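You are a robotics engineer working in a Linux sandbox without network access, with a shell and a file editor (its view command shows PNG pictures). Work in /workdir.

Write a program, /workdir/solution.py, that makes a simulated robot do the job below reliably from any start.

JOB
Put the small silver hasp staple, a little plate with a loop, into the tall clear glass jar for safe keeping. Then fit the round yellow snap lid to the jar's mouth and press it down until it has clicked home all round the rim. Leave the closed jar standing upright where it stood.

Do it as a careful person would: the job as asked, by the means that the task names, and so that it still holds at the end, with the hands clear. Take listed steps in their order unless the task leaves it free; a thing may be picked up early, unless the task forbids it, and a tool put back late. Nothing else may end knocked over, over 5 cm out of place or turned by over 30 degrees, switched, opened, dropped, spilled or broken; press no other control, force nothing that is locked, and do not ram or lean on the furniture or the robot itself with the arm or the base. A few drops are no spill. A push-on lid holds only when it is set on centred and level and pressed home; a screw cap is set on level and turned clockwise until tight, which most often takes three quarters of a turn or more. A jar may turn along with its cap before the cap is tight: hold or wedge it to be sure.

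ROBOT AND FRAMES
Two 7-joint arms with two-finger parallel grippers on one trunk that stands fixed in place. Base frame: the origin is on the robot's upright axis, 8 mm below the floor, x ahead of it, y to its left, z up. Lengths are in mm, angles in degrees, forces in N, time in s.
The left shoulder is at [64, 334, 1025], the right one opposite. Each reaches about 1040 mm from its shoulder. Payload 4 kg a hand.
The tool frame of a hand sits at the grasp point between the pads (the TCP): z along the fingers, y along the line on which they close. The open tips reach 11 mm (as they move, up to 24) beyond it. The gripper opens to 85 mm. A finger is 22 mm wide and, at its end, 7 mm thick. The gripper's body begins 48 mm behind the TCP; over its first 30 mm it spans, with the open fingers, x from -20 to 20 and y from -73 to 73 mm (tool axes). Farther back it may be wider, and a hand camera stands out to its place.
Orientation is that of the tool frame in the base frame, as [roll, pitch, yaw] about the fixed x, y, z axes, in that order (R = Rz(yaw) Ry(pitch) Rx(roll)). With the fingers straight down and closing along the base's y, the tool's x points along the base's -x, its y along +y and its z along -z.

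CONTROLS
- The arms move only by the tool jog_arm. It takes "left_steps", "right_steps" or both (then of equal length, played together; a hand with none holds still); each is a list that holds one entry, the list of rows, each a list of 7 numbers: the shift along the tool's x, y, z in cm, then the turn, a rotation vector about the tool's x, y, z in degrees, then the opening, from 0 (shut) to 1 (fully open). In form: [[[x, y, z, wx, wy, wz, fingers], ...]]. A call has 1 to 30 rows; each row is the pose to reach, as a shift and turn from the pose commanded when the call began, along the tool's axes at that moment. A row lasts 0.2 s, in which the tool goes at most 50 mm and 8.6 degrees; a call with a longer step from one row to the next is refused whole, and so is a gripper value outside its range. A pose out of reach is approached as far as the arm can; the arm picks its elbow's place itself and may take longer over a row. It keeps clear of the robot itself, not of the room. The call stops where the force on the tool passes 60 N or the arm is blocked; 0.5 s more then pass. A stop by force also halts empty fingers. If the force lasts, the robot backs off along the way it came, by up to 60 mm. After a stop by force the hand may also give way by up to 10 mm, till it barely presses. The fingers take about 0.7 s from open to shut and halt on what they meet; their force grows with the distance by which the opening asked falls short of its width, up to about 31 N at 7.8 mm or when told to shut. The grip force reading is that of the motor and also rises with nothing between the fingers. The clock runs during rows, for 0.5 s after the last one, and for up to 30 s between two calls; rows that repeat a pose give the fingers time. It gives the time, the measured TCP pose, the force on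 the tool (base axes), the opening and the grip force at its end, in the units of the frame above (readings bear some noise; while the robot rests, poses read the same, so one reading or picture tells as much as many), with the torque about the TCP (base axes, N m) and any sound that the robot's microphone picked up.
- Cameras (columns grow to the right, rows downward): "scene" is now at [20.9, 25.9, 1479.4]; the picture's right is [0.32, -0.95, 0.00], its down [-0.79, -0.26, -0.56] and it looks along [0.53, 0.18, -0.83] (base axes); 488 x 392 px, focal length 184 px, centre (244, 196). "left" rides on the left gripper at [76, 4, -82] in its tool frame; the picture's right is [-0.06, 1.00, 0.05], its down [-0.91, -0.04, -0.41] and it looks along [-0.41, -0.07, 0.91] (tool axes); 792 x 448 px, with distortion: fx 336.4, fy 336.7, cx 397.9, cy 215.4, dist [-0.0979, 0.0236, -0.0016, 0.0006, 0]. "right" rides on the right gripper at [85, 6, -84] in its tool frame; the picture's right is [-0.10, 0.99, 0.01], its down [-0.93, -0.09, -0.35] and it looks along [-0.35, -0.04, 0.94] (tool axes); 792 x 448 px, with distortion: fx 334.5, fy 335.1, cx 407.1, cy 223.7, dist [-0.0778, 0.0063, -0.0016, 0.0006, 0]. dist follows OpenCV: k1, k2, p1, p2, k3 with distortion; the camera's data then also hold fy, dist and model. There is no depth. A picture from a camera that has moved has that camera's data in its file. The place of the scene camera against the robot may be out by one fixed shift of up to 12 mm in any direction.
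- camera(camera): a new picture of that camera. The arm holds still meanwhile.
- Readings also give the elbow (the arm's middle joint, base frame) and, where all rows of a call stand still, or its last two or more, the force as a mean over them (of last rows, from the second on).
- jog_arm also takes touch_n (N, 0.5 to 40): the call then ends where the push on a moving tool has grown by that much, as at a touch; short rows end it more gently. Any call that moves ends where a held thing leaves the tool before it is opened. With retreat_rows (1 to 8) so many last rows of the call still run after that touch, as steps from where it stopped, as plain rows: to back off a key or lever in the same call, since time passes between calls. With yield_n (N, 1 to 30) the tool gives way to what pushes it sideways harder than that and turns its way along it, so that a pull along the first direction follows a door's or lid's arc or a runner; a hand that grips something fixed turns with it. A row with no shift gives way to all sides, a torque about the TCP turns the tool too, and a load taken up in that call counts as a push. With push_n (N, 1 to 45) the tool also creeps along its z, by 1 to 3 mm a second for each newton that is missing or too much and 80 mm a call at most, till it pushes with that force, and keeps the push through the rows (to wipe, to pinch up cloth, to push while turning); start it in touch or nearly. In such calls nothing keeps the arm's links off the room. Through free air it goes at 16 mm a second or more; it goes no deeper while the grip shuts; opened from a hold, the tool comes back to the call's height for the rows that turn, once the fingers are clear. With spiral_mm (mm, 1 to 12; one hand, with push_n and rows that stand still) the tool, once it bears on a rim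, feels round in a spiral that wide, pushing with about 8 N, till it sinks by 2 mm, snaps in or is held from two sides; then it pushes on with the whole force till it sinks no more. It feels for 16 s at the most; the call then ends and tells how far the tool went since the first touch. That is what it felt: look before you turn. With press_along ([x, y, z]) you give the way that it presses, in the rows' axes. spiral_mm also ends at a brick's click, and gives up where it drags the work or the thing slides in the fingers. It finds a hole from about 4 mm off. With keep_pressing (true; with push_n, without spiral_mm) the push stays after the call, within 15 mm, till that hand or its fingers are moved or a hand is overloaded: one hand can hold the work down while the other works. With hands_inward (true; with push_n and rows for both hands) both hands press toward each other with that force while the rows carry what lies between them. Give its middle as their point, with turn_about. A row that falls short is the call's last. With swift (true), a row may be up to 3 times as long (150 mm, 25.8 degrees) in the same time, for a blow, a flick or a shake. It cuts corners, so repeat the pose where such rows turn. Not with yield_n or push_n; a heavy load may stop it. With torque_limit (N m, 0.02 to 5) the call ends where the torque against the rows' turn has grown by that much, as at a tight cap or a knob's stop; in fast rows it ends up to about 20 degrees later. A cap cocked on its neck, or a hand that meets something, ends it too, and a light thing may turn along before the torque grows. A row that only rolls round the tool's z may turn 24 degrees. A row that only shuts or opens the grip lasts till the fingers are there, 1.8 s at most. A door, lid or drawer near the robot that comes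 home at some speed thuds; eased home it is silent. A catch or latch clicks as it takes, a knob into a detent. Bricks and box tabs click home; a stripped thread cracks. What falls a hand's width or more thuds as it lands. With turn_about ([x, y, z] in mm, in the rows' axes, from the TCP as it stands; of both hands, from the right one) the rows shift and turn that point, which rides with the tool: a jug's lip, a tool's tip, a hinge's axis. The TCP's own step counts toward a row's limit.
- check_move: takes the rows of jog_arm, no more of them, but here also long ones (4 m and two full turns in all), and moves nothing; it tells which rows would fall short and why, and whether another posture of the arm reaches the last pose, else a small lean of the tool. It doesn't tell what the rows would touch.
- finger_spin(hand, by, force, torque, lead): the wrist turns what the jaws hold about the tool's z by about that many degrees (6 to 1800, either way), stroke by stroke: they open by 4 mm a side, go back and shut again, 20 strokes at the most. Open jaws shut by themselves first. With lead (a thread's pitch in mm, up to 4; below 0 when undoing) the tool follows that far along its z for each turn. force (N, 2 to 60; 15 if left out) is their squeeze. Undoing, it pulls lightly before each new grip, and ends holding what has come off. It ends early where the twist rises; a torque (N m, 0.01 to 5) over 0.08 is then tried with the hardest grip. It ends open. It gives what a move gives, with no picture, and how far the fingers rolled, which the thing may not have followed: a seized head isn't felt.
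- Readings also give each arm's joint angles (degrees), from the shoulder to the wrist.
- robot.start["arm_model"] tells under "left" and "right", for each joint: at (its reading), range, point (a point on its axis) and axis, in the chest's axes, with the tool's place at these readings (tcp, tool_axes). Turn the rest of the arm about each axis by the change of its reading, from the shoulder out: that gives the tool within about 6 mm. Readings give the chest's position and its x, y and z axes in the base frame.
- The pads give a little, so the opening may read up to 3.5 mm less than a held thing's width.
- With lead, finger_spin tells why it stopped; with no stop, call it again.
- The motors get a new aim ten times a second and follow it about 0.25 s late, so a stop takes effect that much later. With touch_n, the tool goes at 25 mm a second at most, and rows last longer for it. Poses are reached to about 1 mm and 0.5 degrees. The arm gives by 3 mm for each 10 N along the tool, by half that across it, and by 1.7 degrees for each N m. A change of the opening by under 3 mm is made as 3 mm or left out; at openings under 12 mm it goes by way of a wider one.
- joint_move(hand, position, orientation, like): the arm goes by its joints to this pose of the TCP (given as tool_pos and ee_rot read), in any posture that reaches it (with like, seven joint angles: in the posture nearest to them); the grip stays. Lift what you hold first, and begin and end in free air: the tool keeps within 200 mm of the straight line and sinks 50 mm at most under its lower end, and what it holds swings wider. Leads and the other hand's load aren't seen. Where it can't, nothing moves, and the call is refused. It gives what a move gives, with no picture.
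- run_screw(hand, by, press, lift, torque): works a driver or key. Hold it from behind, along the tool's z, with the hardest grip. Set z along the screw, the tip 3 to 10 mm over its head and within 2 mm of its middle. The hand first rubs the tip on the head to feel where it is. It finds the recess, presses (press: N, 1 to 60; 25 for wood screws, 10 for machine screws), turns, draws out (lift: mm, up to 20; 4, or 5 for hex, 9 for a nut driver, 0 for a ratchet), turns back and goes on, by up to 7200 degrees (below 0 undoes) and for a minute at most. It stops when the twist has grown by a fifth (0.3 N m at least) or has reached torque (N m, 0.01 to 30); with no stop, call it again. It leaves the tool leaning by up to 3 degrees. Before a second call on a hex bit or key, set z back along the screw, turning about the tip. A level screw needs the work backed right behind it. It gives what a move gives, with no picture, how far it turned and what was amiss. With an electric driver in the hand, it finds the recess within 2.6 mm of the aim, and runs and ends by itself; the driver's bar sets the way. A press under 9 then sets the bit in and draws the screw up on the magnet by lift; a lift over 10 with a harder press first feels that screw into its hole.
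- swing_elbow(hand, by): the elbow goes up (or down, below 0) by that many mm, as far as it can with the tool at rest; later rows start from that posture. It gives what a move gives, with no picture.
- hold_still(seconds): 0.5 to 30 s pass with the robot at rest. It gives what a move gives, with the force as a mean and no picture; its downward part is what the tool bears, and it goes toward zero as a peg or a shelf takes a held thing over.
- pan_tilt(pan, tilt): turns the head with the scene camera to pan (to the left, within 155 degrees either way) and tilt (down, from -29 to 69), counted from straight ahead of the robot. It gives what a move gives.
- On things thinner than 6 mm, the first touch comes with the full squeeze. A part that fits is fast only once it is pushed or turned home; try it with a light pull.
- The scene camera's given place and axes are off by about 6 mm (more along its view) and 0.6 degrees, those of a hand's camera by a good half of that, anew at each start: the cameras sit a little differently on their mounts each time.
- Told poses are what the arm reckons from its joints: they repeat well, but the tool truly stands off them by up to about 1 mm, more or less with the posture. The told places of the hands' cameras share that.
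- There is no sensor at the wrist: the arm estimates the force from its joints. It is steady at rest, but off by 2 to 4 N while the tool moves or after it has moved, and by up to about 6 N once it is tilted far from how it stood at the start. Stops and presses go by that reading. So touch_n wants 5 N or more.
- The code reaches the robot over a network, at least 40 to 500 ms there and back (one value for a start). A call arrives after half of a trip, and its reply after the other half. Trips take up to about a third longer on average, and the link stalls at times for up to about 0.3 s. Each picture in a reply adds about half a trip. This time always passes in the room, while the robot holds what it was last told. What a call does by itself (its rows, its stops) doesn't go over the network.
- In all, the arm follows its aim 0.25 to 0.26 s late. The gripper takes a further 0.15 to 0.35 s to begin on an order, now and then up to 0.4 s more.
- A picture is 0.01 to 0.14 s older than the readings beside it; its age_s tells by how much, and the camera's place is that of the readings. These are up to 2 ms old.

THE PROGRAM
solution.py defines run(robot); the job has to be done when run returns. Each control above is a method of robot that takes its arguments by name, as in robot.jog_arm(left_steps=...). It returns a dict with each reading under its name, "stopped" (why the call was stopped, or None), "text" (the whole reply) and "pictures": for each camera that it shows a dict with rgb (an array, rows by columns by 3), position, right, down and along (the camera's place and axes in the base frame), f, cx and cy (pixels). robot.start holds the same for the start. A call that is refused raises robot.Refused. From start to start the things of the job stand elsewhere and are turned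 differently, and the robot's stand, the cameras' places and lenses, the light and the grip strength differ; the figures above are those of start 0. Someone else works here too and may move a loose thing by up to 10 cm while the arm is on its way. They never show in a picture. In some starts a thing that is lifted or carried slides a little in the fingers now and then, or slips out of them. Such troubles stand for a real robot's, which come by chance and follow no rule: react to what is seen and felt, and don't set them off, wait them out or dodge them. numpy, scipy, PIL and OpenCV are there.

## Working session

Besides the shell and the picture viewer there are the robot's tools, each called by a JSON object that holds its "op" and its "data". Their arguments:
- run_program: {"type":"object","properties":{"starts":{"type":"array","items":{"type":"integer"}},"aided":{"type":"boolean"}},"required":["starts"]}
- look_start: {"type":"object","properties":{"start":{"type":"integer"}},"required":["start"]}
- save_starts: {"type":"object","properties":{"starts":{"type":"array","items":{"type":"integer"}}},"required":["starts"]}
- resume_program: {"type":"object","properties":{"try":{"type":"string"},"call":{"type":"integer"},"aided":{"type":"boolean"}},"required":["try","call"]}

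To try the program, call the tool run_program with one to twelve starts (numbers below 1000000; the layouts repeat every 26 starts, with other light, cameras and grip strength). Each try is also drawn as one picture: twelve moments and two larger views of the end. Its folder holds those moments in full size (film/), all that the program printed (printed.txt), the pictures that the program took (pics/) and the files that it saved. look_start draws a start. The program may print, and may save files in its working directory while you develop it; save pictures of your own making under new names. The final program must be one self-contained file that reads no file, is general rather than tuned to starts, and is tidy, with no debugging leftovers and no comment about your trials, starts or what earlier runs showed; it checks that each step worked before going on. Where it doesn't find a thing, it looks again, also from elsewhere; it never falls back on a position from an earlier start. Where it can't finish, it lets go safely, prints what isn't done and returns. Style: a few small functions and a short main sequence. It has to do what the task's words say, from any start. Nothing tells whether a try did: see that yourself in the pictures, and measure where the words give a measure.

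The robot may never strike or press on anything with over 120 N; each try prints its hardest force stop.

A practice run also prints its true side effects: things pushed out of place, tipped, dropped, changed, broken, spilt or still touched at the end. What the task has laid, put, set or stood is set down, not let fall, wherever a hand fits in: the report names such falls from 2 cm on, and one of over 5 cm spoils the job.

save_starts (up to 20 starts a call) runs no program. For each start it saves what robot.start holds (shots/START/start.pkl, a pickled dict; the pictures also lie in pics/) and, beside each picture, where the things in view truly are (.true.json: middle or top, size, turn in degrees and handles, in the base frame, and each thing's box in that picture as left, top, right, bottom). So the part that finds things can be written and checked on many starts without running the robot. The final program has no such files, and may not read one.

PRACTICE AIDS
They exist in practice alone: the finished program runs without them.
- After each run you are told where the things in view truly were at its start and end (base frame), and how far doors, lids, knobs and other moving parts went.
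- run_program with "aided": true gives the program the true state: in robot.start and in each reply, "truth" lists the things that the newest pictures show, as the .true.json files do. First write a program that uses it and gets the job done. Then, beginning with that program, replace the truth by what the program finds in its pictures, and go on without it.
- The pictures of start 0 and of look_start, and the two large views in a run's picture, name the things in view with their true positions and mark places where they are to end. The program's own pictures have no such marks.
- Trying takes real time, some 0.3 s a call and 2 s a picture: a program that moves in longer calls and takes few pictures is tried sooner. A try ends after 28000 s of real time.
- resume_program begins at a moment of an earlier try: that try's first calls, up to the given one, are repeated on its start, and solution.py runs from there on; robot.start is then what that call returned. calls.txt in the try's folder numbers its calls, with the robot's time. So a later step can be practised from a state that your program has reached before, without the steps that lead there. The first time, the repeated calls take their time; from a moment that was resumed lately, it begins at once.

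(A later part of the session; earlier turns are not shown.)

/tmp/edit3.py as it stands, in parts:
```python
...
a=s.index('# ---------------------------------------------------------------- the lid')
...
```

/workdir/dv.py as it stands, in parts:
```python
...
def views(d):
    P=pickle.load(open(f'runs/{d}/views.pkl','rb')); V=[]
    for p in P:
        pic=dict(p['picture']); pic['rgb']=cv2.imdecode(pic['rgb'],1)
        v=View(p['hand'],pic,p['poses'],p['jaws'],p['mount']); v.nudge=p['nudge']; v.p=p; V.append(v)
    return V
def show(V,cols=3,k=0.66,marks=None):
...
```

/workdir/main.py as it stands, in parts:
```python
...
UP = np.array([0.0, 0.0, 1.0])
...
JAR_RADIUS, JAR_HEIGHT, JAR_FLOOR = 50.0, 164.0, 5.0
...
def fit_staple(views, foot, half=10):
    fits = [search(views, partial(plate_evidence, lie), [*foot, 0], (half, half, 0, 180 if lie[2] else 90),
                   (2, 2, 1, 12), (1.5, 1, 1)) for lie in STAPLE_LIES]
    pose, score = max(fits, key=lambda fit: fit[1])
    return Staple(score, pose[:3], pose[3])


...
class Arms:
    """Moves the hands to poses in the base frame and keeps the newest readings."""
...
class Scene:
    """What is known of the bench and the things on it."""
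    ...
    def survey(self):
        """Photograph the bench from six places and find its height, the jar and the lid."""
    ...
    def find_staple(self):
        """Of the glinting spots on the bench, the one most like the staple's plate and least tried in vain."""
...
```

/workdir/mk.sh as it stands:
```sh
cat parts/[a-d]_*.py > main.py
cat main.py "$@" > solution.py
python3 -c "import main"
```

```bash
cd /workdir && ls runs/065_start52010/pics/*.png | xargs -n1 basename | tr '\n' ' '; echo; ls runs/065_start52019/pics/*.png | xargs -n1 basename | tr '\n' ' '; cat runs/065_start52010/pics/042_left.json; ls *.py
```

```text
000_left.png 000_right.png 000_scene.png 006_left.png 007_right.png 013_left.png 014_right.png 020_left.png 021_right.png 024_left.png 025_right.png 028_left.png 038_left.png 039_right.png 042_left.png 043_right.png 053_left.png 054_right.png 060_left.png 061_right.png 067_left.png 068_right.png 071_left.png 072_right.png 074_right.png 084_left.png 085_right.png 090_left.png 091_right.png 096_left.png 097_right.png 100_left.png 101_right.png 103_left.png 111_left.png 112_right.png 117_left.png 118_right.png 123_left.png 124_right.png 126_left.png 127_right.png 130_right.png 139_left.png 140_right.png 145_left.png 146_right.png 150_left.png 151_right.png 154_left.png 155_right.png 157_right.png 166_left.png 167_right.png 171_left.png 172_right.png 177_left.png 178_right.png 180_left.png 181_right.png 184_right.png 192_left.png 193_right.png 198_left.png 199_right.png 204_left.png 205_right.png 207_left.png 208_right.png 210_right.png 219_left.png 220_right.png 225_left.png 226_right.png 230_left.png 231_right.png 234_left.png 235_right.png 237_right.png 247_left.png 248_right.png 253_left.png 254_right.png 258_left.png 259_right.png 262_left.png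 263_right.png 265_right.png 275_left.png 276_right.png 281_left.png 282_right.png 286_left.png 287_right.png 290_left.png 291_right.png 293_right.png 299_left.png 300_right.png 304_left.png 305_right.png 310_left.png 311_right.png 313_left.png 314_right.png 316_right.png 325_left.png 326_right.png 330_left.png 331_right.png 335_left.png 336_right.png 339_left.png 340_right.png 342_right.png 
000_left.png 000_right.png 000_scene.png 006_left.png 007_right.png 013_left.png 014_right.png 020_left.png 021_right.png 024_left.png 025_right.png 028_left.png 044_left.png 045_right.png 051_left.png 052_right.png 058_left.png 059_right.png 062_left.png 063_right.png 065_right.png 075_left.png 076_right.png 081_left.png 082_right.png 087_left.png 088_right.png 091_left.png 092_right.png 094_right.png 104_left.png 105_right.png 110_left.png 111_right.png 116_left.png 117_right.png 120_left.png 121_right.png 129_left.png 130_right.png 135_left.png 136_right.png 141_left.png 142_right.png 144_left.png 145_right.png 153_left.png 154_right.png 159_left.png 160_right.png 165_left.png 166_right.png 168_left.png 169_right.png 172_left.png 178_left.png 179_right.png 184_left.png 185_right.png 190_left.png 191_right.png 193_left.png 194_right.png 196_left.png 203_left.png 204_right.png 208_left.png 209_right.png 214_left.png 215_right.png 217_left.png 218_right.png 220_right.png 229_left.png 230_right.png 234_left.png 235_right.png 240_left.png 241_right.png 243_left.png 244_right.png 246_right.png 257_left.png 258_right.png 262_left.png 263_right.png 268_left.png 269_right.png 271_left.png 272_right.png 274_right.png 283_left.png 284_right.png 288_left.png 289_right.png 294_left.png 295_right.png 297_left.png 298_right.png 300_right.png 311_left.png 312_right.png 316_left.png 317_right.png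 321_left.png 322_right.png 324_left.png 325_right.png 328_right.png {"position": [784.7, 95.0, 1019.0], "right": [-0.3173, -0.9464, 0.0591], "down": [-0.9188, 0.3223, 0.2276], "along": [-0.2345, 0.018, -0.972], "f": 330.2, "cx": 376.4, "cy": 225.3, "fy": 329.7, "dist": [-0.0485, 0.0101, 0.0009, -0.0006, 0], "model": "radial", "age_s": 0.042}base.py
data.py
dv.py
e1.py
e10.py
e11.py
e12.py
e13.py
e14.py
e15.py
e16.py
e2.py
e3.py
e4.py
e5.py
e6.py
e7.py
e8.py
e9.py
ed.py
ends.py
lidlib.py
main.py
mg.py
mont.py
nr.py
nv.py
ops.py
pv.py
seepics.py
solution.py
t1.py
t10.py
t11.py
t12.py
t13.py
t14.py
t2.py
t3.py
t4.py
t40.py
t41.py
t42.py
t43.py
t44.py
t45.py
t46.py
t47.py
t48.py
t49.py
t5.py
t50.py
t51.py
t52.py
t53.py
t54.py
t55.py
t56.py
t57.py
t58.py
t59.py
t6.py
t60.py
t61.py
t62.py
t63.py
t64.py
t65.py
t66.py
t7.py
t8.py
t9.py
v_core.py
v_find.py
v_staple.py
vis.py
```

View /workdir/runs/065_start52019/film.png

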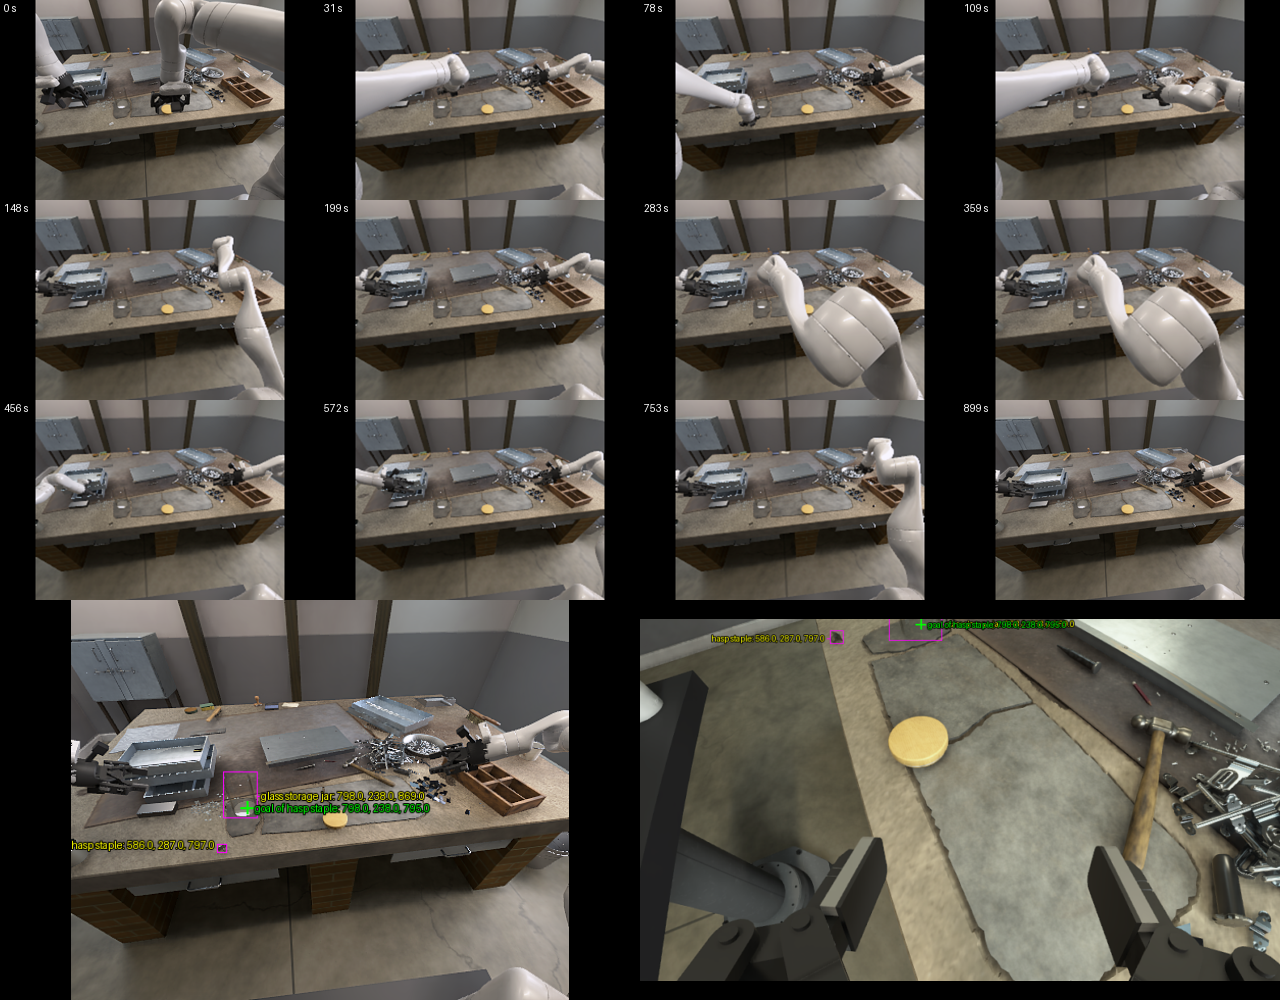

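```bash
cd /workdir && cat dv.py; echo ------; cat ls.sh; echo ------; cat e16.py; echo -----; cat mg.py; echo ----; sed -n 16,45p runs/065_start52019/calls.txt | tr '\n' ';'; cat mont.py; ls runs | tr '\n' ' '; ls runs/*/views.pkl | wc -l
```

```text
import pickle,glob,time,sys
from main import *
from mont import mont
np.set_printoptions(precision=2,suppress=True,linewidth=220)
def views(d):
    P=pickle.load(open(f'runs/{d}/views.pkl','rb')); V=[]
    for p in P:
        pic=dict(p['picture']); pic['rgb']=cv2.imdecode(pic['rgb'],1)
        v=View(p['hand'],pic,p['poses'],p['jaws'],p['mount']); v.nudge=p['nudge']; v.p=p; V.append(v)
    return V
def show(V,cols=3,k=0.66,marks=None):
    ims=[]
    for v in V:
        im=v.picture['rgb'][...,::-1].copy()
        if marks is not None:
            for u in v.project(np.array(marks)): cv2.circle(im,u.round().astype(int).tolist(),1,(0,0,255),-1)
        ims.append(cv2.resize(im,None,fx=k,fy=k,interpolation=cv2.INTER_AREA))
    mont(ims,cols,'tmp/a.png')
------
grep -v '   pic\|search lid\|find_staple\|metal_gl\|staple_in_jar' runs/$1/log.txt | sed 's/np.float[0-9]*//g; s/; the commanded pose.*//; s/the force on the tool changed by as much as was asked/touch/; s/  */ /g; s/.stow_staple//' | awk '/unfold/{s=2;next} s>0{s--;next} {print}' | awk '/^[0-9]/{printf "\n%s",$0;next} /^ [lr] /{printf " %s",$0;next} {printf "\n%s",$0}' | grep -v "jaws.: 85" | head -${2:-40} | cut -c1-250
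------
_sp=spot_lid
def spot_lid(views,foot,*a):
    r=_sp(views,foot,*a)
    return r+4.5*UP if r[2]>880 else r
def _run(robot):
    arms = Arms(robot); scene = Scene(arms)
    scene.bench, scene.touches = 781, [781]
    print(persist(close_jar, arms, scene, 3))
-----
import glob,re,sys,numpy as np,collections
M=collections.defaultdict(list)
for f in sorted(sum((glob.glob(f'runs/{p}*/log.txt') for p in sys.argv[1:]),[])):
    s=open(f).read(); n=f.split('start')[1][:-8]; jar=None; lids=[]
    for l in s.splitlines():
        m=re.search(r'search (\w+)_evidence (\S*) \[([^\]]*)\] (\S+)',l)
        if m:
            p=np.array(m[3].split(),float); sc=float(m[4])
            if m[1]=='jar' and m[2].startswith('survey'): jar=p; M['jar'].append((sc,n)); lids=[]
            elif m[1]=='lid' and 'survey' in m[2]:
                lids.append(sc); M['lid bench' if len(lids)==1 else 'lid onjar'].append((sc,n))
            elif m[1]=='lid':
                M['lid '+m[2].split('/')[-1]].append((sc,n))
                if 'seated' in m[2] or 'sink' in m[2]: M['proud '+m[2].split('/')[-1]].append((p[2]-jar[2]-155.5,n)); M['off'].append((np.hypot(*(p-jar)[:2]),n))
        for k,pat in (('near',r'fit_staple pi\S* Staple\(score=np.float\d+\(([^)]*)'),('injar',r'fit_staple staple_in\S* Staple\(score=np.float\d+\(([^)]*)'),('R',r' R (\S+)'),('squeeze',r'squeeze (\S+)'),('trim',r'trim (\S+)')):
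            m=re.search(pat,l)
            if m: M[k+('0' if k=='near' and float(m[1])<0.15 else '')].append((float(m[1]),n))
        m=re.search(r'touch (\S+) bench (\S+)',l)
        if m: M['touch'].append((float(m[1])-float(m[2]),n))
    m=re.search(r"heard: snap.*\n.* F \[\S+ \S+ (\S+)\].*\n.* F \[\S+ \S+ (\S+)\]",s)
    if m: M['snapF'].append((float(m[1])+float(m[2]),n))
for k,v in M.items():
    v.sort(); g=lambda v:' '.join('%.2f(%s)'%x for x in v); print(k,len(v),g(v[:3]),'...',g(v[-3:]))
----
16 65.8 s jog_arm;17 65.8 s camera;18 65.9 s camera;19 73.2 s jog_arm;20 73.2 s camera;21 75.1 s jog_arm;22 78.3 s jog_arm;23 79.1 s jog_arm;24 81.0 s jog_arm;25 83.7 s jog_arm;26 84.4 s jog_arm;27 86.0 s jog_arm;28 86.7 s jog_arm;29 93.4 s joint_move;30 100.9 s joint_move;31 101.7 s jog_arm;32 101.7 s camera;33 101.8 s camera;34 109.0 s joint_move;35 116.5 s joint_move;36 117.3 s jog_arm;37 117.3 s camera;38 117.4 s camera;39 125.2 s joint_move;40 133.4 s joint_move;41 134.2 s jog_arm;42 134.2 s camera;43 134.3 s camera;44 147.6 s jog_arm;45 147.6 s camera;import sys,cv2,numpy as np
def mont(ims,cols,out,labels=None):
    h=max(i.shape[0] for i in ims); w=max(i.shape[1] for i in ims)
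    rows=(len(ims)+cols-1)//cols
    M=np.zeros((rows*h,cols*w,3),np.uint8)
    for k,i in enumerate(ims):
        i=i.copy()
        if i.ndim==2: i=cv2.cvtColor(i,cv2.COLOR_GRAY2BGR)
        if labels: cv2.putText(i,str(labels[k]),(4,16),0,0.55,(0,255,0),1)
        M[k//cols*h:k//cols*h+i.shape[0],k%cols*w:k%cols*w+i.shape[1]]=i
    cv2.imwrite(out,M)
003_start1 004_start1 005_start1 006_start1 007_start1 008_start1 009_start1 010_start1 011_start0 011_start1 011_start2 012_start0 012_start1 012_start10 012_start11 012_start2 012_start3 012_start4 012_start5 012_start6 012_start7 012_start8 012_start9 013_start12 013_start13 013_start14 013_start15 013_start16 013_start17 013_start18 013_start19 013_start20 013_start21 013_start22 013_start23 014_start24 014_start25 015_start1 015_start13 016_start1 016_start13 016_start25 016_start7 017_start0 017_start10 017_start11 017_start12 017_start13 017_start2 017_start3 017_start4 017_start5 017_start6 017_start8 017_start9 018_start0 018_start1 018_start10 018_start12 018_start2 018_start3 018_start5 018_start7 019_start5 020_start0 021_start0 022_start0 022_start10 022_start19 022_start22 022_start25 022_start5 023_start37 023_start40 023_start41 023_start42 023_start43 023_start44 023_start46 023_start47 023_start49 023_start50 024_start44 025_start44 026_start42 027_start0 028_start10 029_start44 030_start42 031_start5 032_start5 033_start5 034_start5 035_start5 036_start25 037_start25 038_start25 039_start52 039_start53 039_start55 039_start57 039_start59 039_start60 039_start62 039_start64 039_start65 039_start77 040_start25 041_start1003 041_start2018 041_start3060 041_start4102 041_start5013 041_start54 041_start56 041_start58 041_start6017 041_start61 041_start71 041_start74 042_start1003 042_start4102 042_start61 042_start71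 043_start61 044_start61 045_start61 046_start61 047_start1003 047_start4102 047_start61 047_start71 048_start31 048_start4102 048_start42 048_start44 048_start62 048_start74 049_start105 049_start111 049_start115 049_start116 049_start117 049_start127 049_start129 050_start117 050_start129 051_start129 052_start129 053_start129 054_start25 058_start42 059_start312 059_start313 059_start314 059_start315 059_start316 059_start317 059_start318 059_start319 059_start320 059_start321 059_start323 059_start324 060_start322 060_start325 060_start326 060_start327 060_start328 060_start329 060_start330 060_start331 060_start332 060_start333 060_start334 060_start335 061_start325 061_start326 062_start325 062_start326 063_start336 063_start337 063_start52000 063_start52001 063_start52002 063_start52003 063_start52004 063_start52005 063_start52006 063_start52007 063_start52008 063_start52009 064_start42 065_start52010 065_start52011 065_start52012 065_start52013 065_start52014 065_start52015 065_start52016 065_start52017 065_start52018 065_start52019 065_start52020 065_start52021 140
```

```bash
cd /workdir && python3 -c "
import cv2,numpy as np
d='runs/065_start52010/pics/'
ims=[cv2.imread(d+n+'.png') for n in ('028_left','038_left','042_left','043_right','053_left','067_left')]
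cv2.imwrite('tmp/a.png',np.vstack([np.hstack(ims[i:i+2]) for i in (0,2,4)]))"
```

```text
(no output)
```

View /workdir/tmp/a.png

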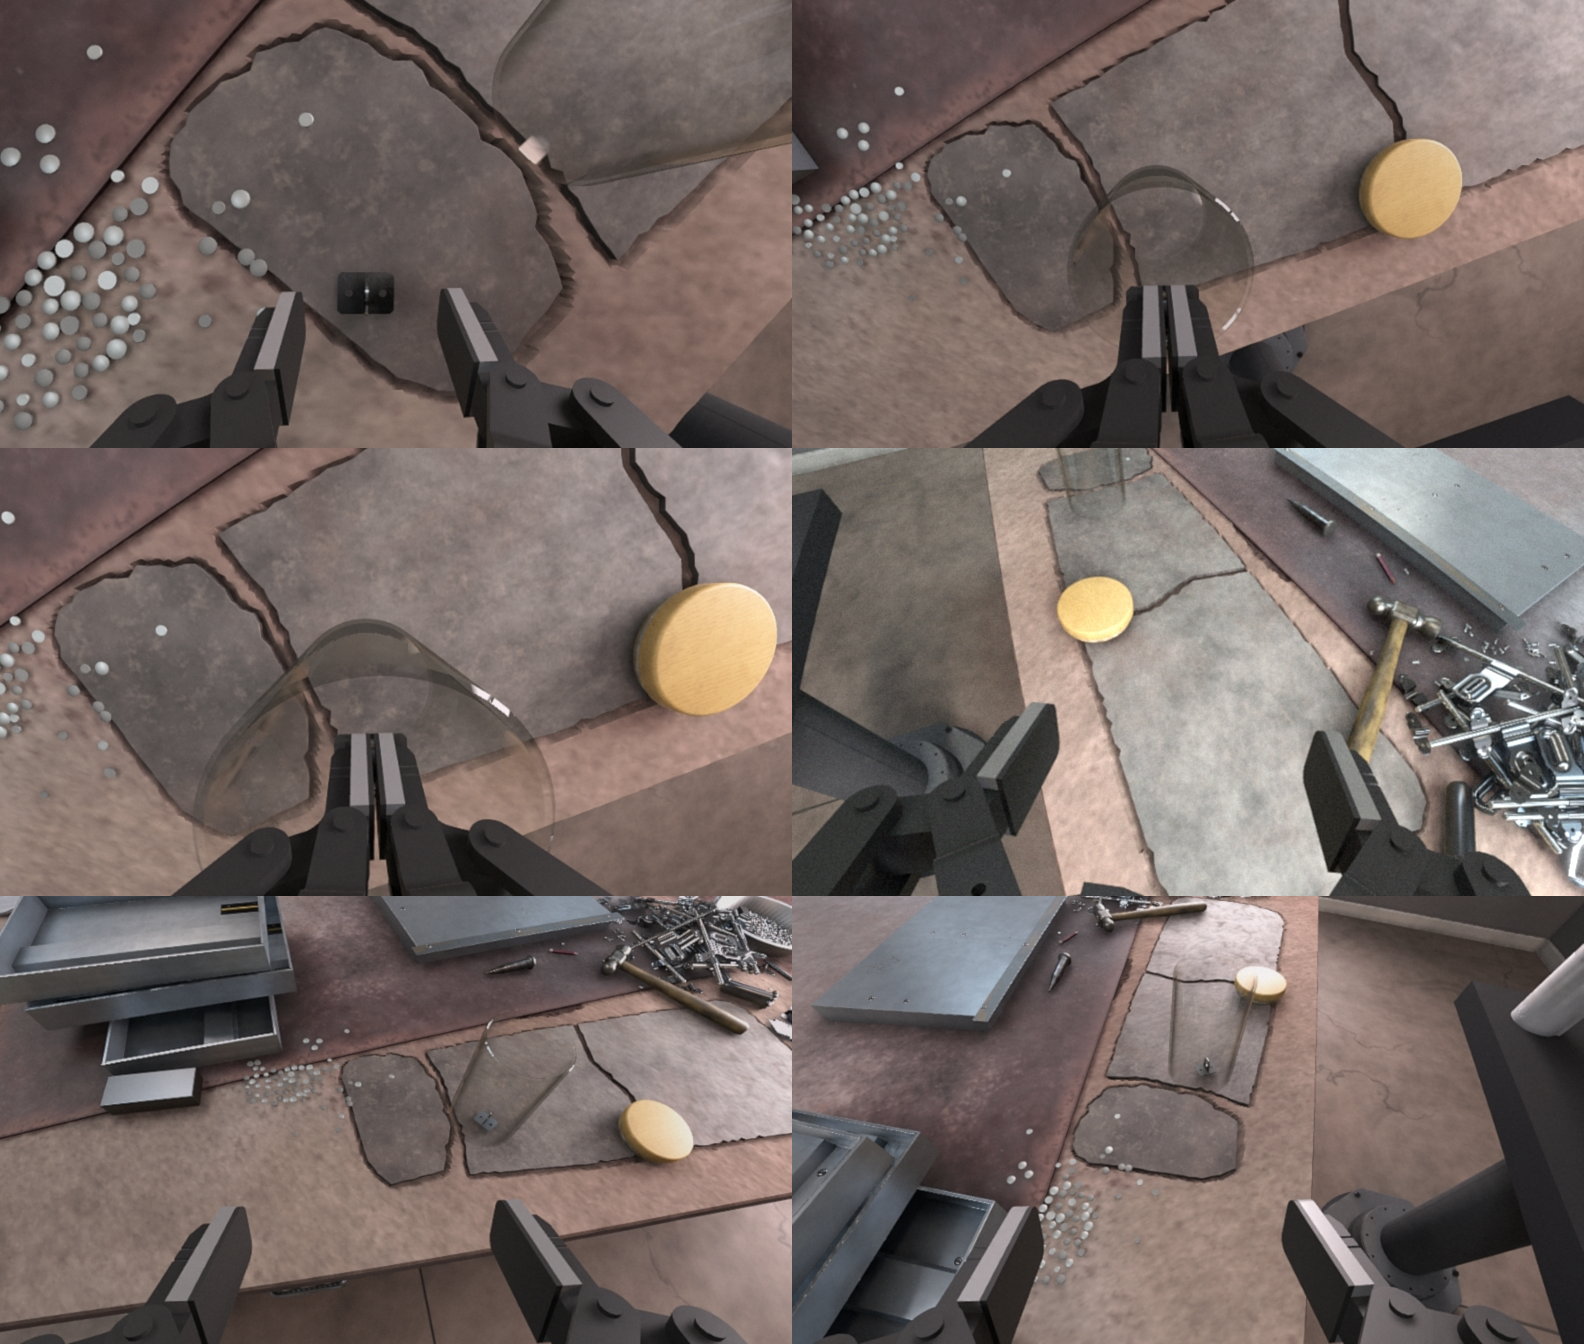

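```bash
cd /workdir && cat > e17.py <<'EOF'
def _run(robot):
    arms = Arms(robot); scene = Scene(arms)
    print(robot.start['text'][-600:])
    for k in range(4):
        scene.misses = k
        scene.survey()
        print(scene.bench, scene.jar, fit_staple(scene.views, scene.jar + JAR_FLOOR * UP, 32), scene.find_staple())
EOF
sh mk.sh parts/z_dev.py e17.py
```

```text
(no output)
```

{"op": "resume_program", "data": {"try": "065_start52010", "call": 35, "aided": true}}

```text
start 52010: the program ran to its end; ended at 303 s after 60 calls; force stops 0; side effects: none; picture: runs/066_start52010/film.png
truly, at the start (base frame, mm): hasp staple middle [720.0, 273.0, 789.0], turned 49.0 degrees; glass storage jar middle [725.0, 112.0, 860.0], turned -136.0 degrees
truly, at the end (base frame, mm): 
truly, parts that move: hinge leaf turns from 0 (shut) to -180 (open) degrees: -86.8 at the start, -86.8 to -86.8 on the way, -86.8 at the end; hinge leaf turns from 0 (shut) to -180 (open) degrees: 0 at the start, 0 to 0 on the way, 0 at the end; hinge leaf turns from 0 (shut) to -180 (open) degrees: 0 at the start, 0 to 0 on the way, 0 at the end; hinge leaf turns from 0 (shut) to -180 (open) degrees: 0 at the start, 0 to 0 on the way, 0 at the end; hinge leaf turns from 0 (shut) to -180 (open) degrees: -19.3 at the start, -19.3 to -19.3 on the way, -19.3 at the end; hinge leaf turns from 0 (shut) to -180 (open) degrees: -58.9 at the start, -58.9 to -58.9 on the way, -58.9 at the end; left drawer slides from 0 (shut) to 330 (open) mm: 0 at the start, 0 to 0 on the way, 0 at the end; hinge leaf turns from 0 (shut) to -180 (open) degrees: -14.2 at the start, -14.2 to -14.2 on the way, -14.2 at the end
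.7, 62.5, -72.9, 27.1, 65.2, 97.3, -14.4]
left_elbow: [429.0, 296.0, 1225.2]
right_tool_pos: [670.2, -450.0, 1060.6]
right_ee_rot: [179.9, -59.8, 65.2]
right_wrist_force: [0.2, -1.7, -0.6]
right_mean force: [0.15, -1.75, -0.56]
right_moment: [0.15, -0.16, 0.33]
right_opening: 85.1
right_grasp_force: 0.1
right_joint angles: [-57.5, 60.5, -61.1, 56.8, -10.1, 74.9, 86.8]
right_elbow: [248.0, -641.1, 1236.9]
left joints allow a turn about the tool's z of: [190.0, -160.0]
chest position: [0.1, -0.1, 1024.9]
chest axes: [[1.0, 0.0, 0.0], [0.0, 1.0, 0.0], [0.0, 0.0, 1.0]]
head pan, tilt: [-5.9, 41.9]
776.2263387793888 [724.06 112.5  776.23] Staple(score=np.float32(0.10413255), foot=array([715.56, 110.5 , 781.23]), yaw=np.float64(39.0)) Staple(score=np.float32(0.032749087), foot=array([813.5 , 565.5 , 776.23]), yaw=np.float64(0.0))
775.2709876115382 [724.06 112.5  775.27] Staple(score=np.float32(0.15107524), foot=array([715.06, 111.  , 780.27]), yaw=np.float64(39.0)) Staple(score=np.float32(0.09523354), foot=array([1003.  , -314.5 ,  775.27]), yaw=np.float64(27.0))
776.2167236163928 [724.06 112.19 776.22] Staple(score=np.float32(0.16026817), foot=array([715.06, 110.19, 781.22]), yaw=np.float64(36.0)) Staple(score=np.float32(0.19532417), foot=array([ 881.  , -602.  ,  776.22]), yaw=np.float64(39.0))
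776.2653756506495 [724.06 112.19 776.27] Staple(score=np.float32(0.25046983), foot=array([715.56, 110.69, 781.27]), yaw=np.float64(39.0)) Staple(score=np.float32(0.033560567), foot=array([716.5 , 107.5 , 776.27]), yaw=np.float64(36.0))
```

{"op": "resume_program", "data": {"try": "065_start52019", "call": 28, "aided": true}}

```text
start 52019: the program ran to its end; ended at 290 s after 60 calls; force stops 0; side effects: none; picture: runs/067_start52019/film.png
truly, at the start (base frame, mm): hasp staple middle [601.0, 294.0, 798.0], turned 124.0 degrees; glass storage jar middle [798.0, 238.0, 869.0], turned -177.0 degrees
truly, at the end (base frame, mm): hasp staple middle [586.0, 287.0, 797.0], turned 126.0 degrees; glass storage jar middle [798.0, 238.0, 869.0], turned -177.0 degrees; old punched disc middle [743.0, 384.0, 788.0], turned -71.0 degrees; punched disc middle [750.0, 392.0, 788.0], turned -105.0 degrees; punched disc middle [750.0, 373.0, 788.0], turned -59.0 degrees; old punched disc middle [790.0, 427.0, 788.0], turned -18.0 degrees; old punched disc middle [779.0, 385.0, 788.0], turned -40.0 degrees; punched disc middle [797.0, 441.0, 788.0], turned -49.0 degrees; punched disc middle [787.0, 392.0, 788.0], turned -28.0 degrees; old punched disc middle [798.0, 459.0, 788.0], turned -49.0 degrees; punched disc middle [795.0, 409.0, 788.0], turned -57.0 degrees; old punched disc middle [799.0, 419.0, 788.0], turned -46.0 degrees; punched disc middle [795.0, 398.0, 788.0], turned -45.0 degrees; punched disc middle [806.0, 452.0, 788.0], turned 1.0 degrees; lid middle [687.0, -133.0, 800.0], turned -87.0 degrees; old punched disc middle [808.0, 436.0, 788.0], turned -42.0 degrees
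truly, parts that move: hinge leaf turns from 0 (shut) to -180 (open) degrees: -87.1 at the start, -87.1 to -87.1 on the way, -87.1 at the end; hinge leaf turns from 0 (shut) to -180 (open) degrees: 0 at the start, 0 to 0 on the way, 0 at the end; hinge leaf turns from 0 (shut) to -180 (open) degrees: 0 at the start, 0 to 0 on the way, 0 at the end; hinge leaf turns from 0 (shut) to -180 (open) degrees: 0 at the start, 0 to 0 on the way, 0 at the end; hinge leaf turns from 0 (shut) to -180 (open) degrees: 0 at the start, 0 to 0 on the way, 0 at the end; hinge leaf turns from 0 (shut) to -180 (open) degrees: -58.1 at the start, -58.1 to -58.1 on the way, -58.1 at the end; hinge leaf turns from 0 (shut) to -180 (open) degrees: 0 at the start, 0 to 0 on the way, 0 at the end; left drawer slides from 0 (shut) to 330 (open) mm: 0 at the start, 0 to 0 on the way, 0 at the end
63.0, 1413.1]
right_tool_pos: [669.9, -449.7, 1060.0]
right_ee_rot: [180.0, -59.9, 65.0]
right_wrist_force: [0.3, 0.6, 2.2]
right_mean force: [0.34, 0.55, 2.24]
right_moment: [-0.14, 0.02, -0.07]
right_opening: 85.2
right_grasp_force: 0.1
right_joint angles: [-57.4, 60.1, -60.2, 57.0, -11.1, 74.8, 87.3]
right_elbow: [248.1, -640.1, 1238.8]
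left joints allow a turn about the tool's z of: [260.0, -120.0]
right joints allow a turn about the tool's z of: [280.0, -120.0]
chest position: [-0.1, -0.1, 1024.8]
chest axes: [[1.0, 0.0, 0.0], [0.0, 1.0, 0.0], [0.0, 0.0, 1.0]]
head pan, tilt: [-5.6, 42.0]
785.2546727504138 [796.56 236.88 785.25] Staple(score=np.float32(-0.03463251), foot=array([792.06, 266.38, 790.25]), yaw=np.float64(-27.0)) Staple(score=np.float32(0.13244388), foot=array([ 856.  , -568.5 ,  785.25]), yaw=np.float64(42.0))
784.660827844131 [797.5  237.19 784.66] Staple(score=np.float32(-0.038495533), foot=array([819.5 , 239.19, 789.66]), yaw=np.float64(-36.0)) Staple(score=np.float32(0.06737315), foot=array([858.5 , 451.5 , 784.66]), yaw=np.float64(27.0))
784.4705773499393 [796.88 236.56 784.47] Staple(score=np.float32(-0.021935565), foot=array([782.88, 208.06, 789.47]), yaw=np.float64(78.0)) Staple(score=np.float32(0.19771893), foot=array([ 759.  , -620.5 ,  784.47]), yaw=np.float64(24.0))
785.0869688045813 [796.88 236.88 785.09] Staple(score=np.float32(-0.026716754), foot=array([789.38, 237.88, 790.09]), yaw=np.float64(-9.0)) Staple(score=np.float32(0.11334751), foot=array([861.  , 454.5 , 785.09]), yaw=np.float64(33.0))
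```

```bash
cd /workdir && grep -h 'fit_staple\|metal\|TRUTH h' runs/067_start52019/log.txt | sed 's/np.float[0-9]*//g; s/  */ /g'; head -5 runs/066_start52010/printed.txt | cut -c1-200; cat > t70.py <<'EOF'
from dv import *
V=views('067_start52019')
show(V[:6],2,1)
EOF
python3 t70.py
```

```text
 TRUTH hasp staple [586.0, 287.0, 797.0] 97 126.0
 fit_staple Staple(score=(-0.03463251), foot=array([792.06, 266.38, 790.25]), yaw=(-27.0))
 metal_glints find_staple [13.07 6.91 6.4 5.89 5.71 5.28]
 fit_staple find_staple Staple(score=(0.13244388), foot=array([ 856. , -568.5 , 785.25]), yaw=(42.0))
 fit_staple find_staple Staple(score=(0.06265318), foot=array([917.5 , 425. , 785.25]), yaw=(9.0))
 fit_staple find_staple Staple(score=(0.03219082), foot=array([861. , 453.5 , 785.25]), yaw=(30.0))
 fit_staple find_staple Staple(score=(0.13953426), foot=array([ 887.5 , -543.5 , 785.25]), yaw=(-18.0))
 fit_staple find_staple Staple(score=(0.007989663), foot=array([818. , 552. , 785.25]), yaw=(-87.0))
 fit_staple find_staple Staple(score=(-0.015591367), foot=array([860. , 285. , 785.25]), yaw=(3.0))
 fit_staple Staple(score=(-0.038495533), foot=array([819.5 , 239.19, 789.66]), yaw=(-36.0))
 metal_glints find_staple [8.05 7.26 6.59 5.57 5.4 5.16]
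 fit_staple find_staple Staple(score=(0.018849643), foot=array([820. , 554. , 784.66]), yaw=(-3.0))
 fit_staple find_staple Staple(score=(0.011812287), foot=array([ 999. , -401. , 784.66]), yaw=(0.0))
 fit_staple find_staple Staple(score=(0.06737315), foot=array([858.5 , 451.5 , 784.66]), yaw=(27.0))
 fit_staple find_staple Staple(score=(-0.044346467), foot=array([862. , 283. , 784.66]), yaw=(18.0))
 fit_staple find_staple Staple(score=(-0.018819705), foot=array([910.5 , 435.5 , 784.66]), yaw=(-81.0))
 fit_staple find_staple Staple(score=(0.007334261), foot=array([666. , -67.5 , 784.66]), yaw=(-75.0))
 fit_staple Staple(score=(-0.021935565), foot=array([782.88, 208.06, 789.47]), yaw=(78.0))
 metal_glints find_staple [11.24 10.25 8.59 8.09 7.19 7.16]
 fit_staple find_staple Staple(score=(0.12990901), foot=array([ 923. , -629.5 , 784.47]), yaw=(57.0))
 fit_staple find_staple Staple(score=(0.19771893), foot=array([ 759. , -620.5 , 784.47]), yaw=(24.0))
 fit_staple find_staple Staple(score=(0.17666824), foot=array([ 798. , -586.5 , 784.47]), yaw=(33.0))
 fit_staple find_staple Staple(score=(0.015892483), foot=array([1005. , -407. , 784.47]), yaw=(-87.0))
 fit_staple find_staple Staple(score=(0.19642615), foot=array([ 838.5 , -577. , 784.47]), yaw=(63.0))
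 fit_staple find_staple Staple(score=(0.07187801), foot=array([917.5 , 425. , 784.47]), yaw=(12.0))
 fit_staple Staple(score=(-0.026716754), foot=array([789.38, 237.88, 790.09]), yaw=(-9.0))
 metal_glints find_staple [12.71 7.38 6.7 5.93 5.89 5.6 ]
 fit_staple find_staple Staple(score=(0.040246114), foot=array([ 856.5 , -565. , 785.09]), yaw=(-57.0))
 fit_staple find_staple Staple(score=(-0.008370988), foot=array([ 928. , -459. , 785.09]), yaw=(57.0))
 fit_staple find_staple Staple(score=(0.11334751), foot=array([861. , 454.5 , 785.09]), yaw=(33.0))
 fit_staple find_staple Staple(score=(0.0090781655), foot=array([915.5 , 431. , 785.09]), yaw=(9.0))
 fit_staple find_staple Staple(score=(0.13704948), foot=array([ 887. , -544.5 , 785.09]), yaw=(-18.0))
 fit_staple find_staple Staple(score=(-0.017457005), foot=array([827.5 , 564.5 , 785.09]), yaw=(-180.0))
.7, 62.5, -72.9, 27.1, 65.2, 97.3, -14.4]
left_elbow: [429.0, 296.0, 1225.2]
right_tool_pos: [670.2, -450.0, 1060.6]
right_ee_rot: [179.9, -59.8, 65.2]
right_wrist_force: [0.2, -1.7, -0.6]
```

View /workdir/tmp/a.png

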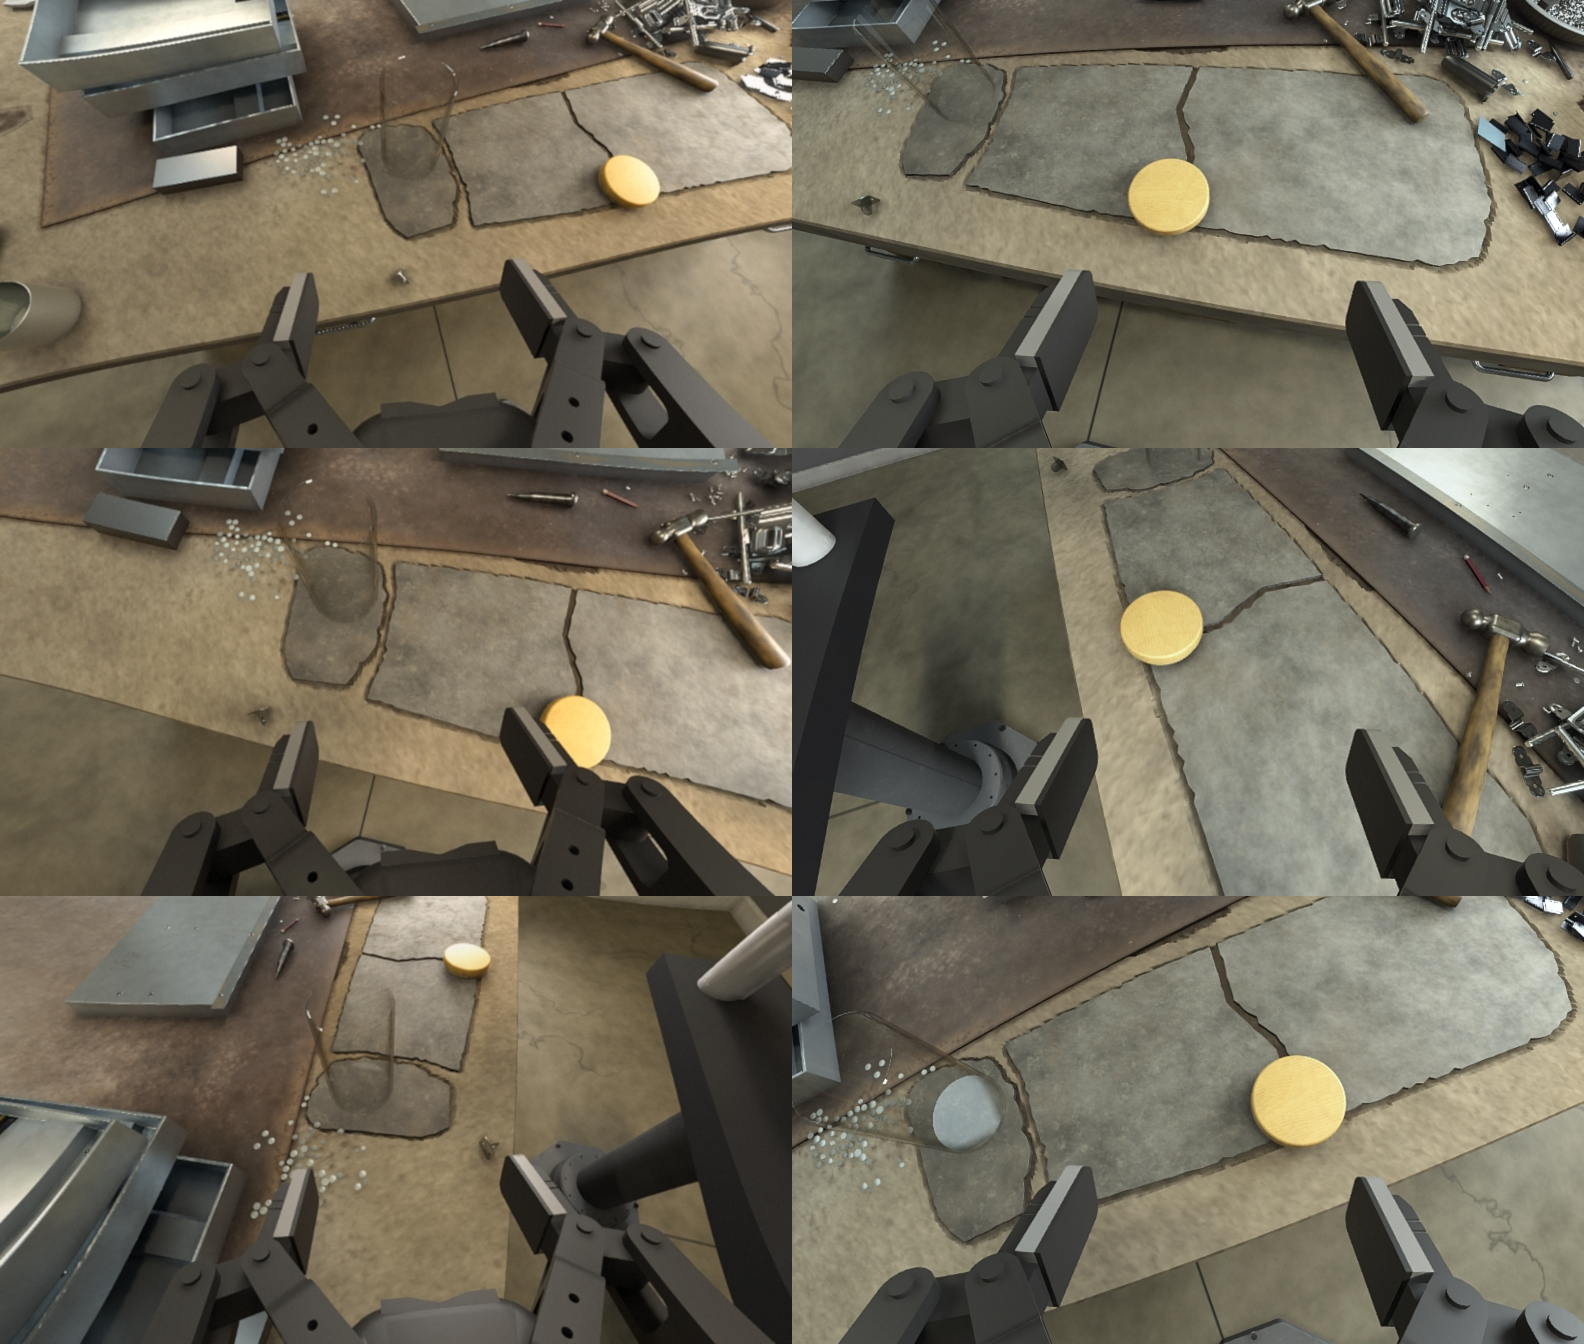

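```bash
cd /workdir && cat > e18.py <<'EOF'
def _run(robot):
    t=robot.start['text']
    print([l for l in t.splitlines() if not l.startswith(('right','chest','head','left_el','left_j','left j'))])
    r=robot.hold_still(seconds=1)
    print([l for l in r['text'].splitlines() if not l.startswith(('right','chest','head','left_el','left_j','left j'))])
EOF
sh mk.sh parts/z_dev.py e18.py; grep -h -B0 -A1 "lower_into_jar.*'jaws'" runs/06[03]*/log.txt | cut -c1-200 | head -40; grep -l "not heard" runs/*/printed.txt
```

```text
174.6 rise/lower_into_jar/stow_staple {'jaws': 85} True  
      r [ 669.5 -450.6 1060.1] err [-0.5 -0.6  0.1] hd 65 F [-0.2, 0.4, 3.8] op 85.1 [-51  53 -37  58 -32  79  99]
--
184.5 lower_into_jar/stow_staple {'jaws': 16.0, 'rest': 4} True  ['heard: thud']
      l [786.9   9.3 933.8] err [ 0.6 -0.1 -0.5] hd -24 F [0.9, 0.3, 1.2] op 16.1 [22 57 -7 40  7 58 -2]
--
97.1 rise/lower_into_jar/stow_staple {'jaws': 85} True  
      r [ 670.  -450.2 1060.1] err [ 0.  -0.2  0.1] hd 65 F [2.6, 1.1, 1.0] op 85.1 [-58  60 -61  57 -10  75  87]
--
109.6 lower_into_jar/stow_staple {'jaws': 16.1, 'rest': 4} True  ['heard: thud']
      l [ 694.1 -106.4  934.4] err [-0.8  0.2 -0.1] hd -35 F [-1.0, -0.3, -0.3] op 16.1 [ 14  68 -76  49  76  72 -28]
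--
87.4 rise/lower_into_jar/stow_staple {'jaws': 85} True  
      r [ 670.2 -449.8 1060.1] err [0.2 0.2 0.1] hd 65 F [-0.8, -2.1, 1.6] op 85.1 [-58  60 -61  57 -11  75  87]
--
96.5 lower_into_jar/stow_staple {'jaws': 16.1, 'rest': 4} True  ['heard: thud']
      l [612.  158.8 936.6] err [0.2 0.4 0.1] hd -18 F [-0.5, -3.2, -0.3] op 16.1 [-17  57 -78  78  62  78 -40]
--
98.8 rise/lower_into_jar/stow_staple {'jaws': 85} True  
      l [ 770.4  284.7 1013.8] err [-0.3  0.2 -0.3] hd -15 F [-0.3, -0.8, -0.3] op 85.1 [-24  60 -80  57  66  74 -18]
--
189.4 rise/lower_into_jar/stow_staple {'jaws': 85} True  
      l [ 767.9  274.7 1013.9] err [ 0.2 -0.1 -0.2] hd -15 F [1.7, -0.8, 0.3] op 85.1 [-24  59 -79  58  66  74 -19]
--
279.3 rise/lower_into_jar/stow_staple {'jaws': 85} True  
      r [ 669.7 -449.9 1059.9] err [-0.3  0.1 -0.1] hd 65 F [-1.8, 0.9, 0.6] op 85.1 [-58  60 -60  57 -11  75  87]
--
291.4 lower_into_jar/stow_staple {'jaws': 16.0, 'rest': 4} True  ['heard: thud']
      l [743.5 -36.7 929.2] err [0.  0.1 0.6] hd -29 F [-0.8, -1.3, -0.2] op 16.0 [ 12  62 -55  47  56  64 -22]
--
96.2 rise/lower_into_jar/stow_staple {'jaws': 85} True  
      r [ 669.9 -449.9 1060.1] err [-0.1  0.1  0.1] hd 65 F [0.7, -1.4, 1.6] op 85.1 [-57  60 -61  57 -11  75  87]
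--
109.4 lower_into_jar/stow_staple {'jaws': 16.0, 'rest': 4} True  ['heard: thud']
      l [804.6 107.8 933.8] err [ 0.8  0.5 -0.5] hd -17 F [1.1, -0.4, 1.7] op 16.0 [ -1  64 -62  46  62  66 -24]
--
98.7 rise/lower_into_jar/stow_staple {'jaws': 85} True  
      r [ 670.  -450.5 1059.6] err [ 0.  -0.5 -0.4] hd 65 F [-0.7, -2.4, 1.4] op 85.0 [-58  60 -61  57 -10  75  87]
--
110.7 lower_into_jar/stow_staple {'jaws': 16.1, 'rest': 4} True  ['heard: thud']
runs/022_start22/printed.txt
runs/023_start41/printed.txt
runs/039_start55/printed.txt
runs/039_start60/printed.txt
runs/041_start6017/printed.txt
runs/041_start61/printed.txt
runs/042_start61/printed.txt
runs/065_start52010/printed.txt
runs/065_start52012/printed.txt
```

{"op": "resume_program", "data": {"try": "065_start52010", "call": 33, "aided": true}}

```text
start 52010: the program ran to its end; ended at 99 s after 1 calls; force stops 0; side effects: none; picture: runs/068_start52010/film.png
truly, at the start (base frame, mm): hasp staple middle [720.0, 273.0, 789.0], turned 49.0 degrees; glass storage jar middle [725.0, 112.0, 860.0], turned -136.0 degrees
truly, at the end (base frame, mm): hasp staple middle [716.0, 110.0, 794.0], turned 38.0 degrees; glass storage jar middle [725.0, 112.0, 860.0], turned -136.0 degrees; lid middle [669.0, -140.0, 791.0], turned -88.0 degrees; sheet offcut middle [857.0, -556.0, 783.0], turned -96.0 degrees; hinge leaf middle [872.0, -569.0, 781.0], turned to 0.0 degrees (shut 0.0, open -180.0); hole punch middle [1054.0, -38.0, 787.0], turned -1.0 degrees; rivet snap middle [954.0, -531.0, 793.0], turned 150.0 degrees; spare bolt guide middle [1013.0, -520.0, 839.0], turned -68.0 degrees; front bolt guide middle [1012.0, -459.0, 826.0], slid to 41.4 (shut 29.0, open 85.0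); spare bolt guide middle [984.0, -429.0, 783.0], turned -13.0 degrees; front bolt guide middle [1015.0, -540.0, 833.0], slid to 46.4 (shut 29.0, open 85.0); spare bolt guide middle [959.0, -589.0, 783.0], turned -58.0 degrees; front bolt guide middle [1016.0, -469.0, 811.0], slid to 29.0 (shut 29.0, open 85.0); spare bolt guide middle [1035.0, -446.0, 815.0], turned -10.0 degrees; spare bolt guide middle [1007.0, -383.0, 783.0], turned 7.0 degrees; sliding bolt middle [1047.0, -501.0, 832.0], turned 170.0 degrees
truly, parts that move: hinge leaf turns from 0 (shut) to -180 (open) degrees: -86.8 at the start, -86.8 to -86.8 on the way, -86.8 at the end; hinge leaf turns from 0 (shut) to -180 (open) degrees: 0 at the start, 0 to 0 on the way, 0 at the end; hinge leaf turns from 0 (shut) to -180 (open) degrees: 0 at the start, 0 to 0 on the way, 0 at the end; hinge leaf turns from 0 (shut) to -180 (open) degrees: 0 at the start, 0 to 0 on the way, 0 at the end; hinge leaf turns from 0 (shut) to -180 (open) degrees: -19.3 at the start, -19.3 to -19.3 on the way, -19.3 at the end; hinge leaf turns from 0 (shut) to -180 (open) degrees: -58.9 at the start, -58.9 to -58.9 on the way, -58.9 at the end; left drawer slides from 0 (shut) to 330 (open) mm: 0 at the start, 0 to 0 on the way, 0 at the end; hinge leaf turns from 0 (shut) to -180 (open) degrees: 0 at the start, 0 to 0 on the way, 0 at the end
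['clock: 96.9', 'left_tool_pos: [727.5, 111.7, 927.0]', 'left_ee_rot: [-179.8, -10.1, -18.8]', 'left_wrist_force: [-1.0, -0.7, 0.6]', 'left_mean force: [-1.07, -0.79, 0.44]', 'left_moment: [-0.02, 0.0, -0.09]', 'left_opening: 16.1', 'left_grasp_force: 0.0']
['clock: 98.5', 'left_tool_pos: [727.5, 111.7, 927.0]', 'left_ee_rot: [-179.8, -10.1, -18.8]', 'left_wrist_force: [-1.1, -0.9, 0.4]', 'left_mean force: [-1.1, -0.77, 0.45]', 'left_moment: [0.0, -0.02, -0.08]', 'left_opening: 16.1', 'left_grasp_force: 0.1']
```

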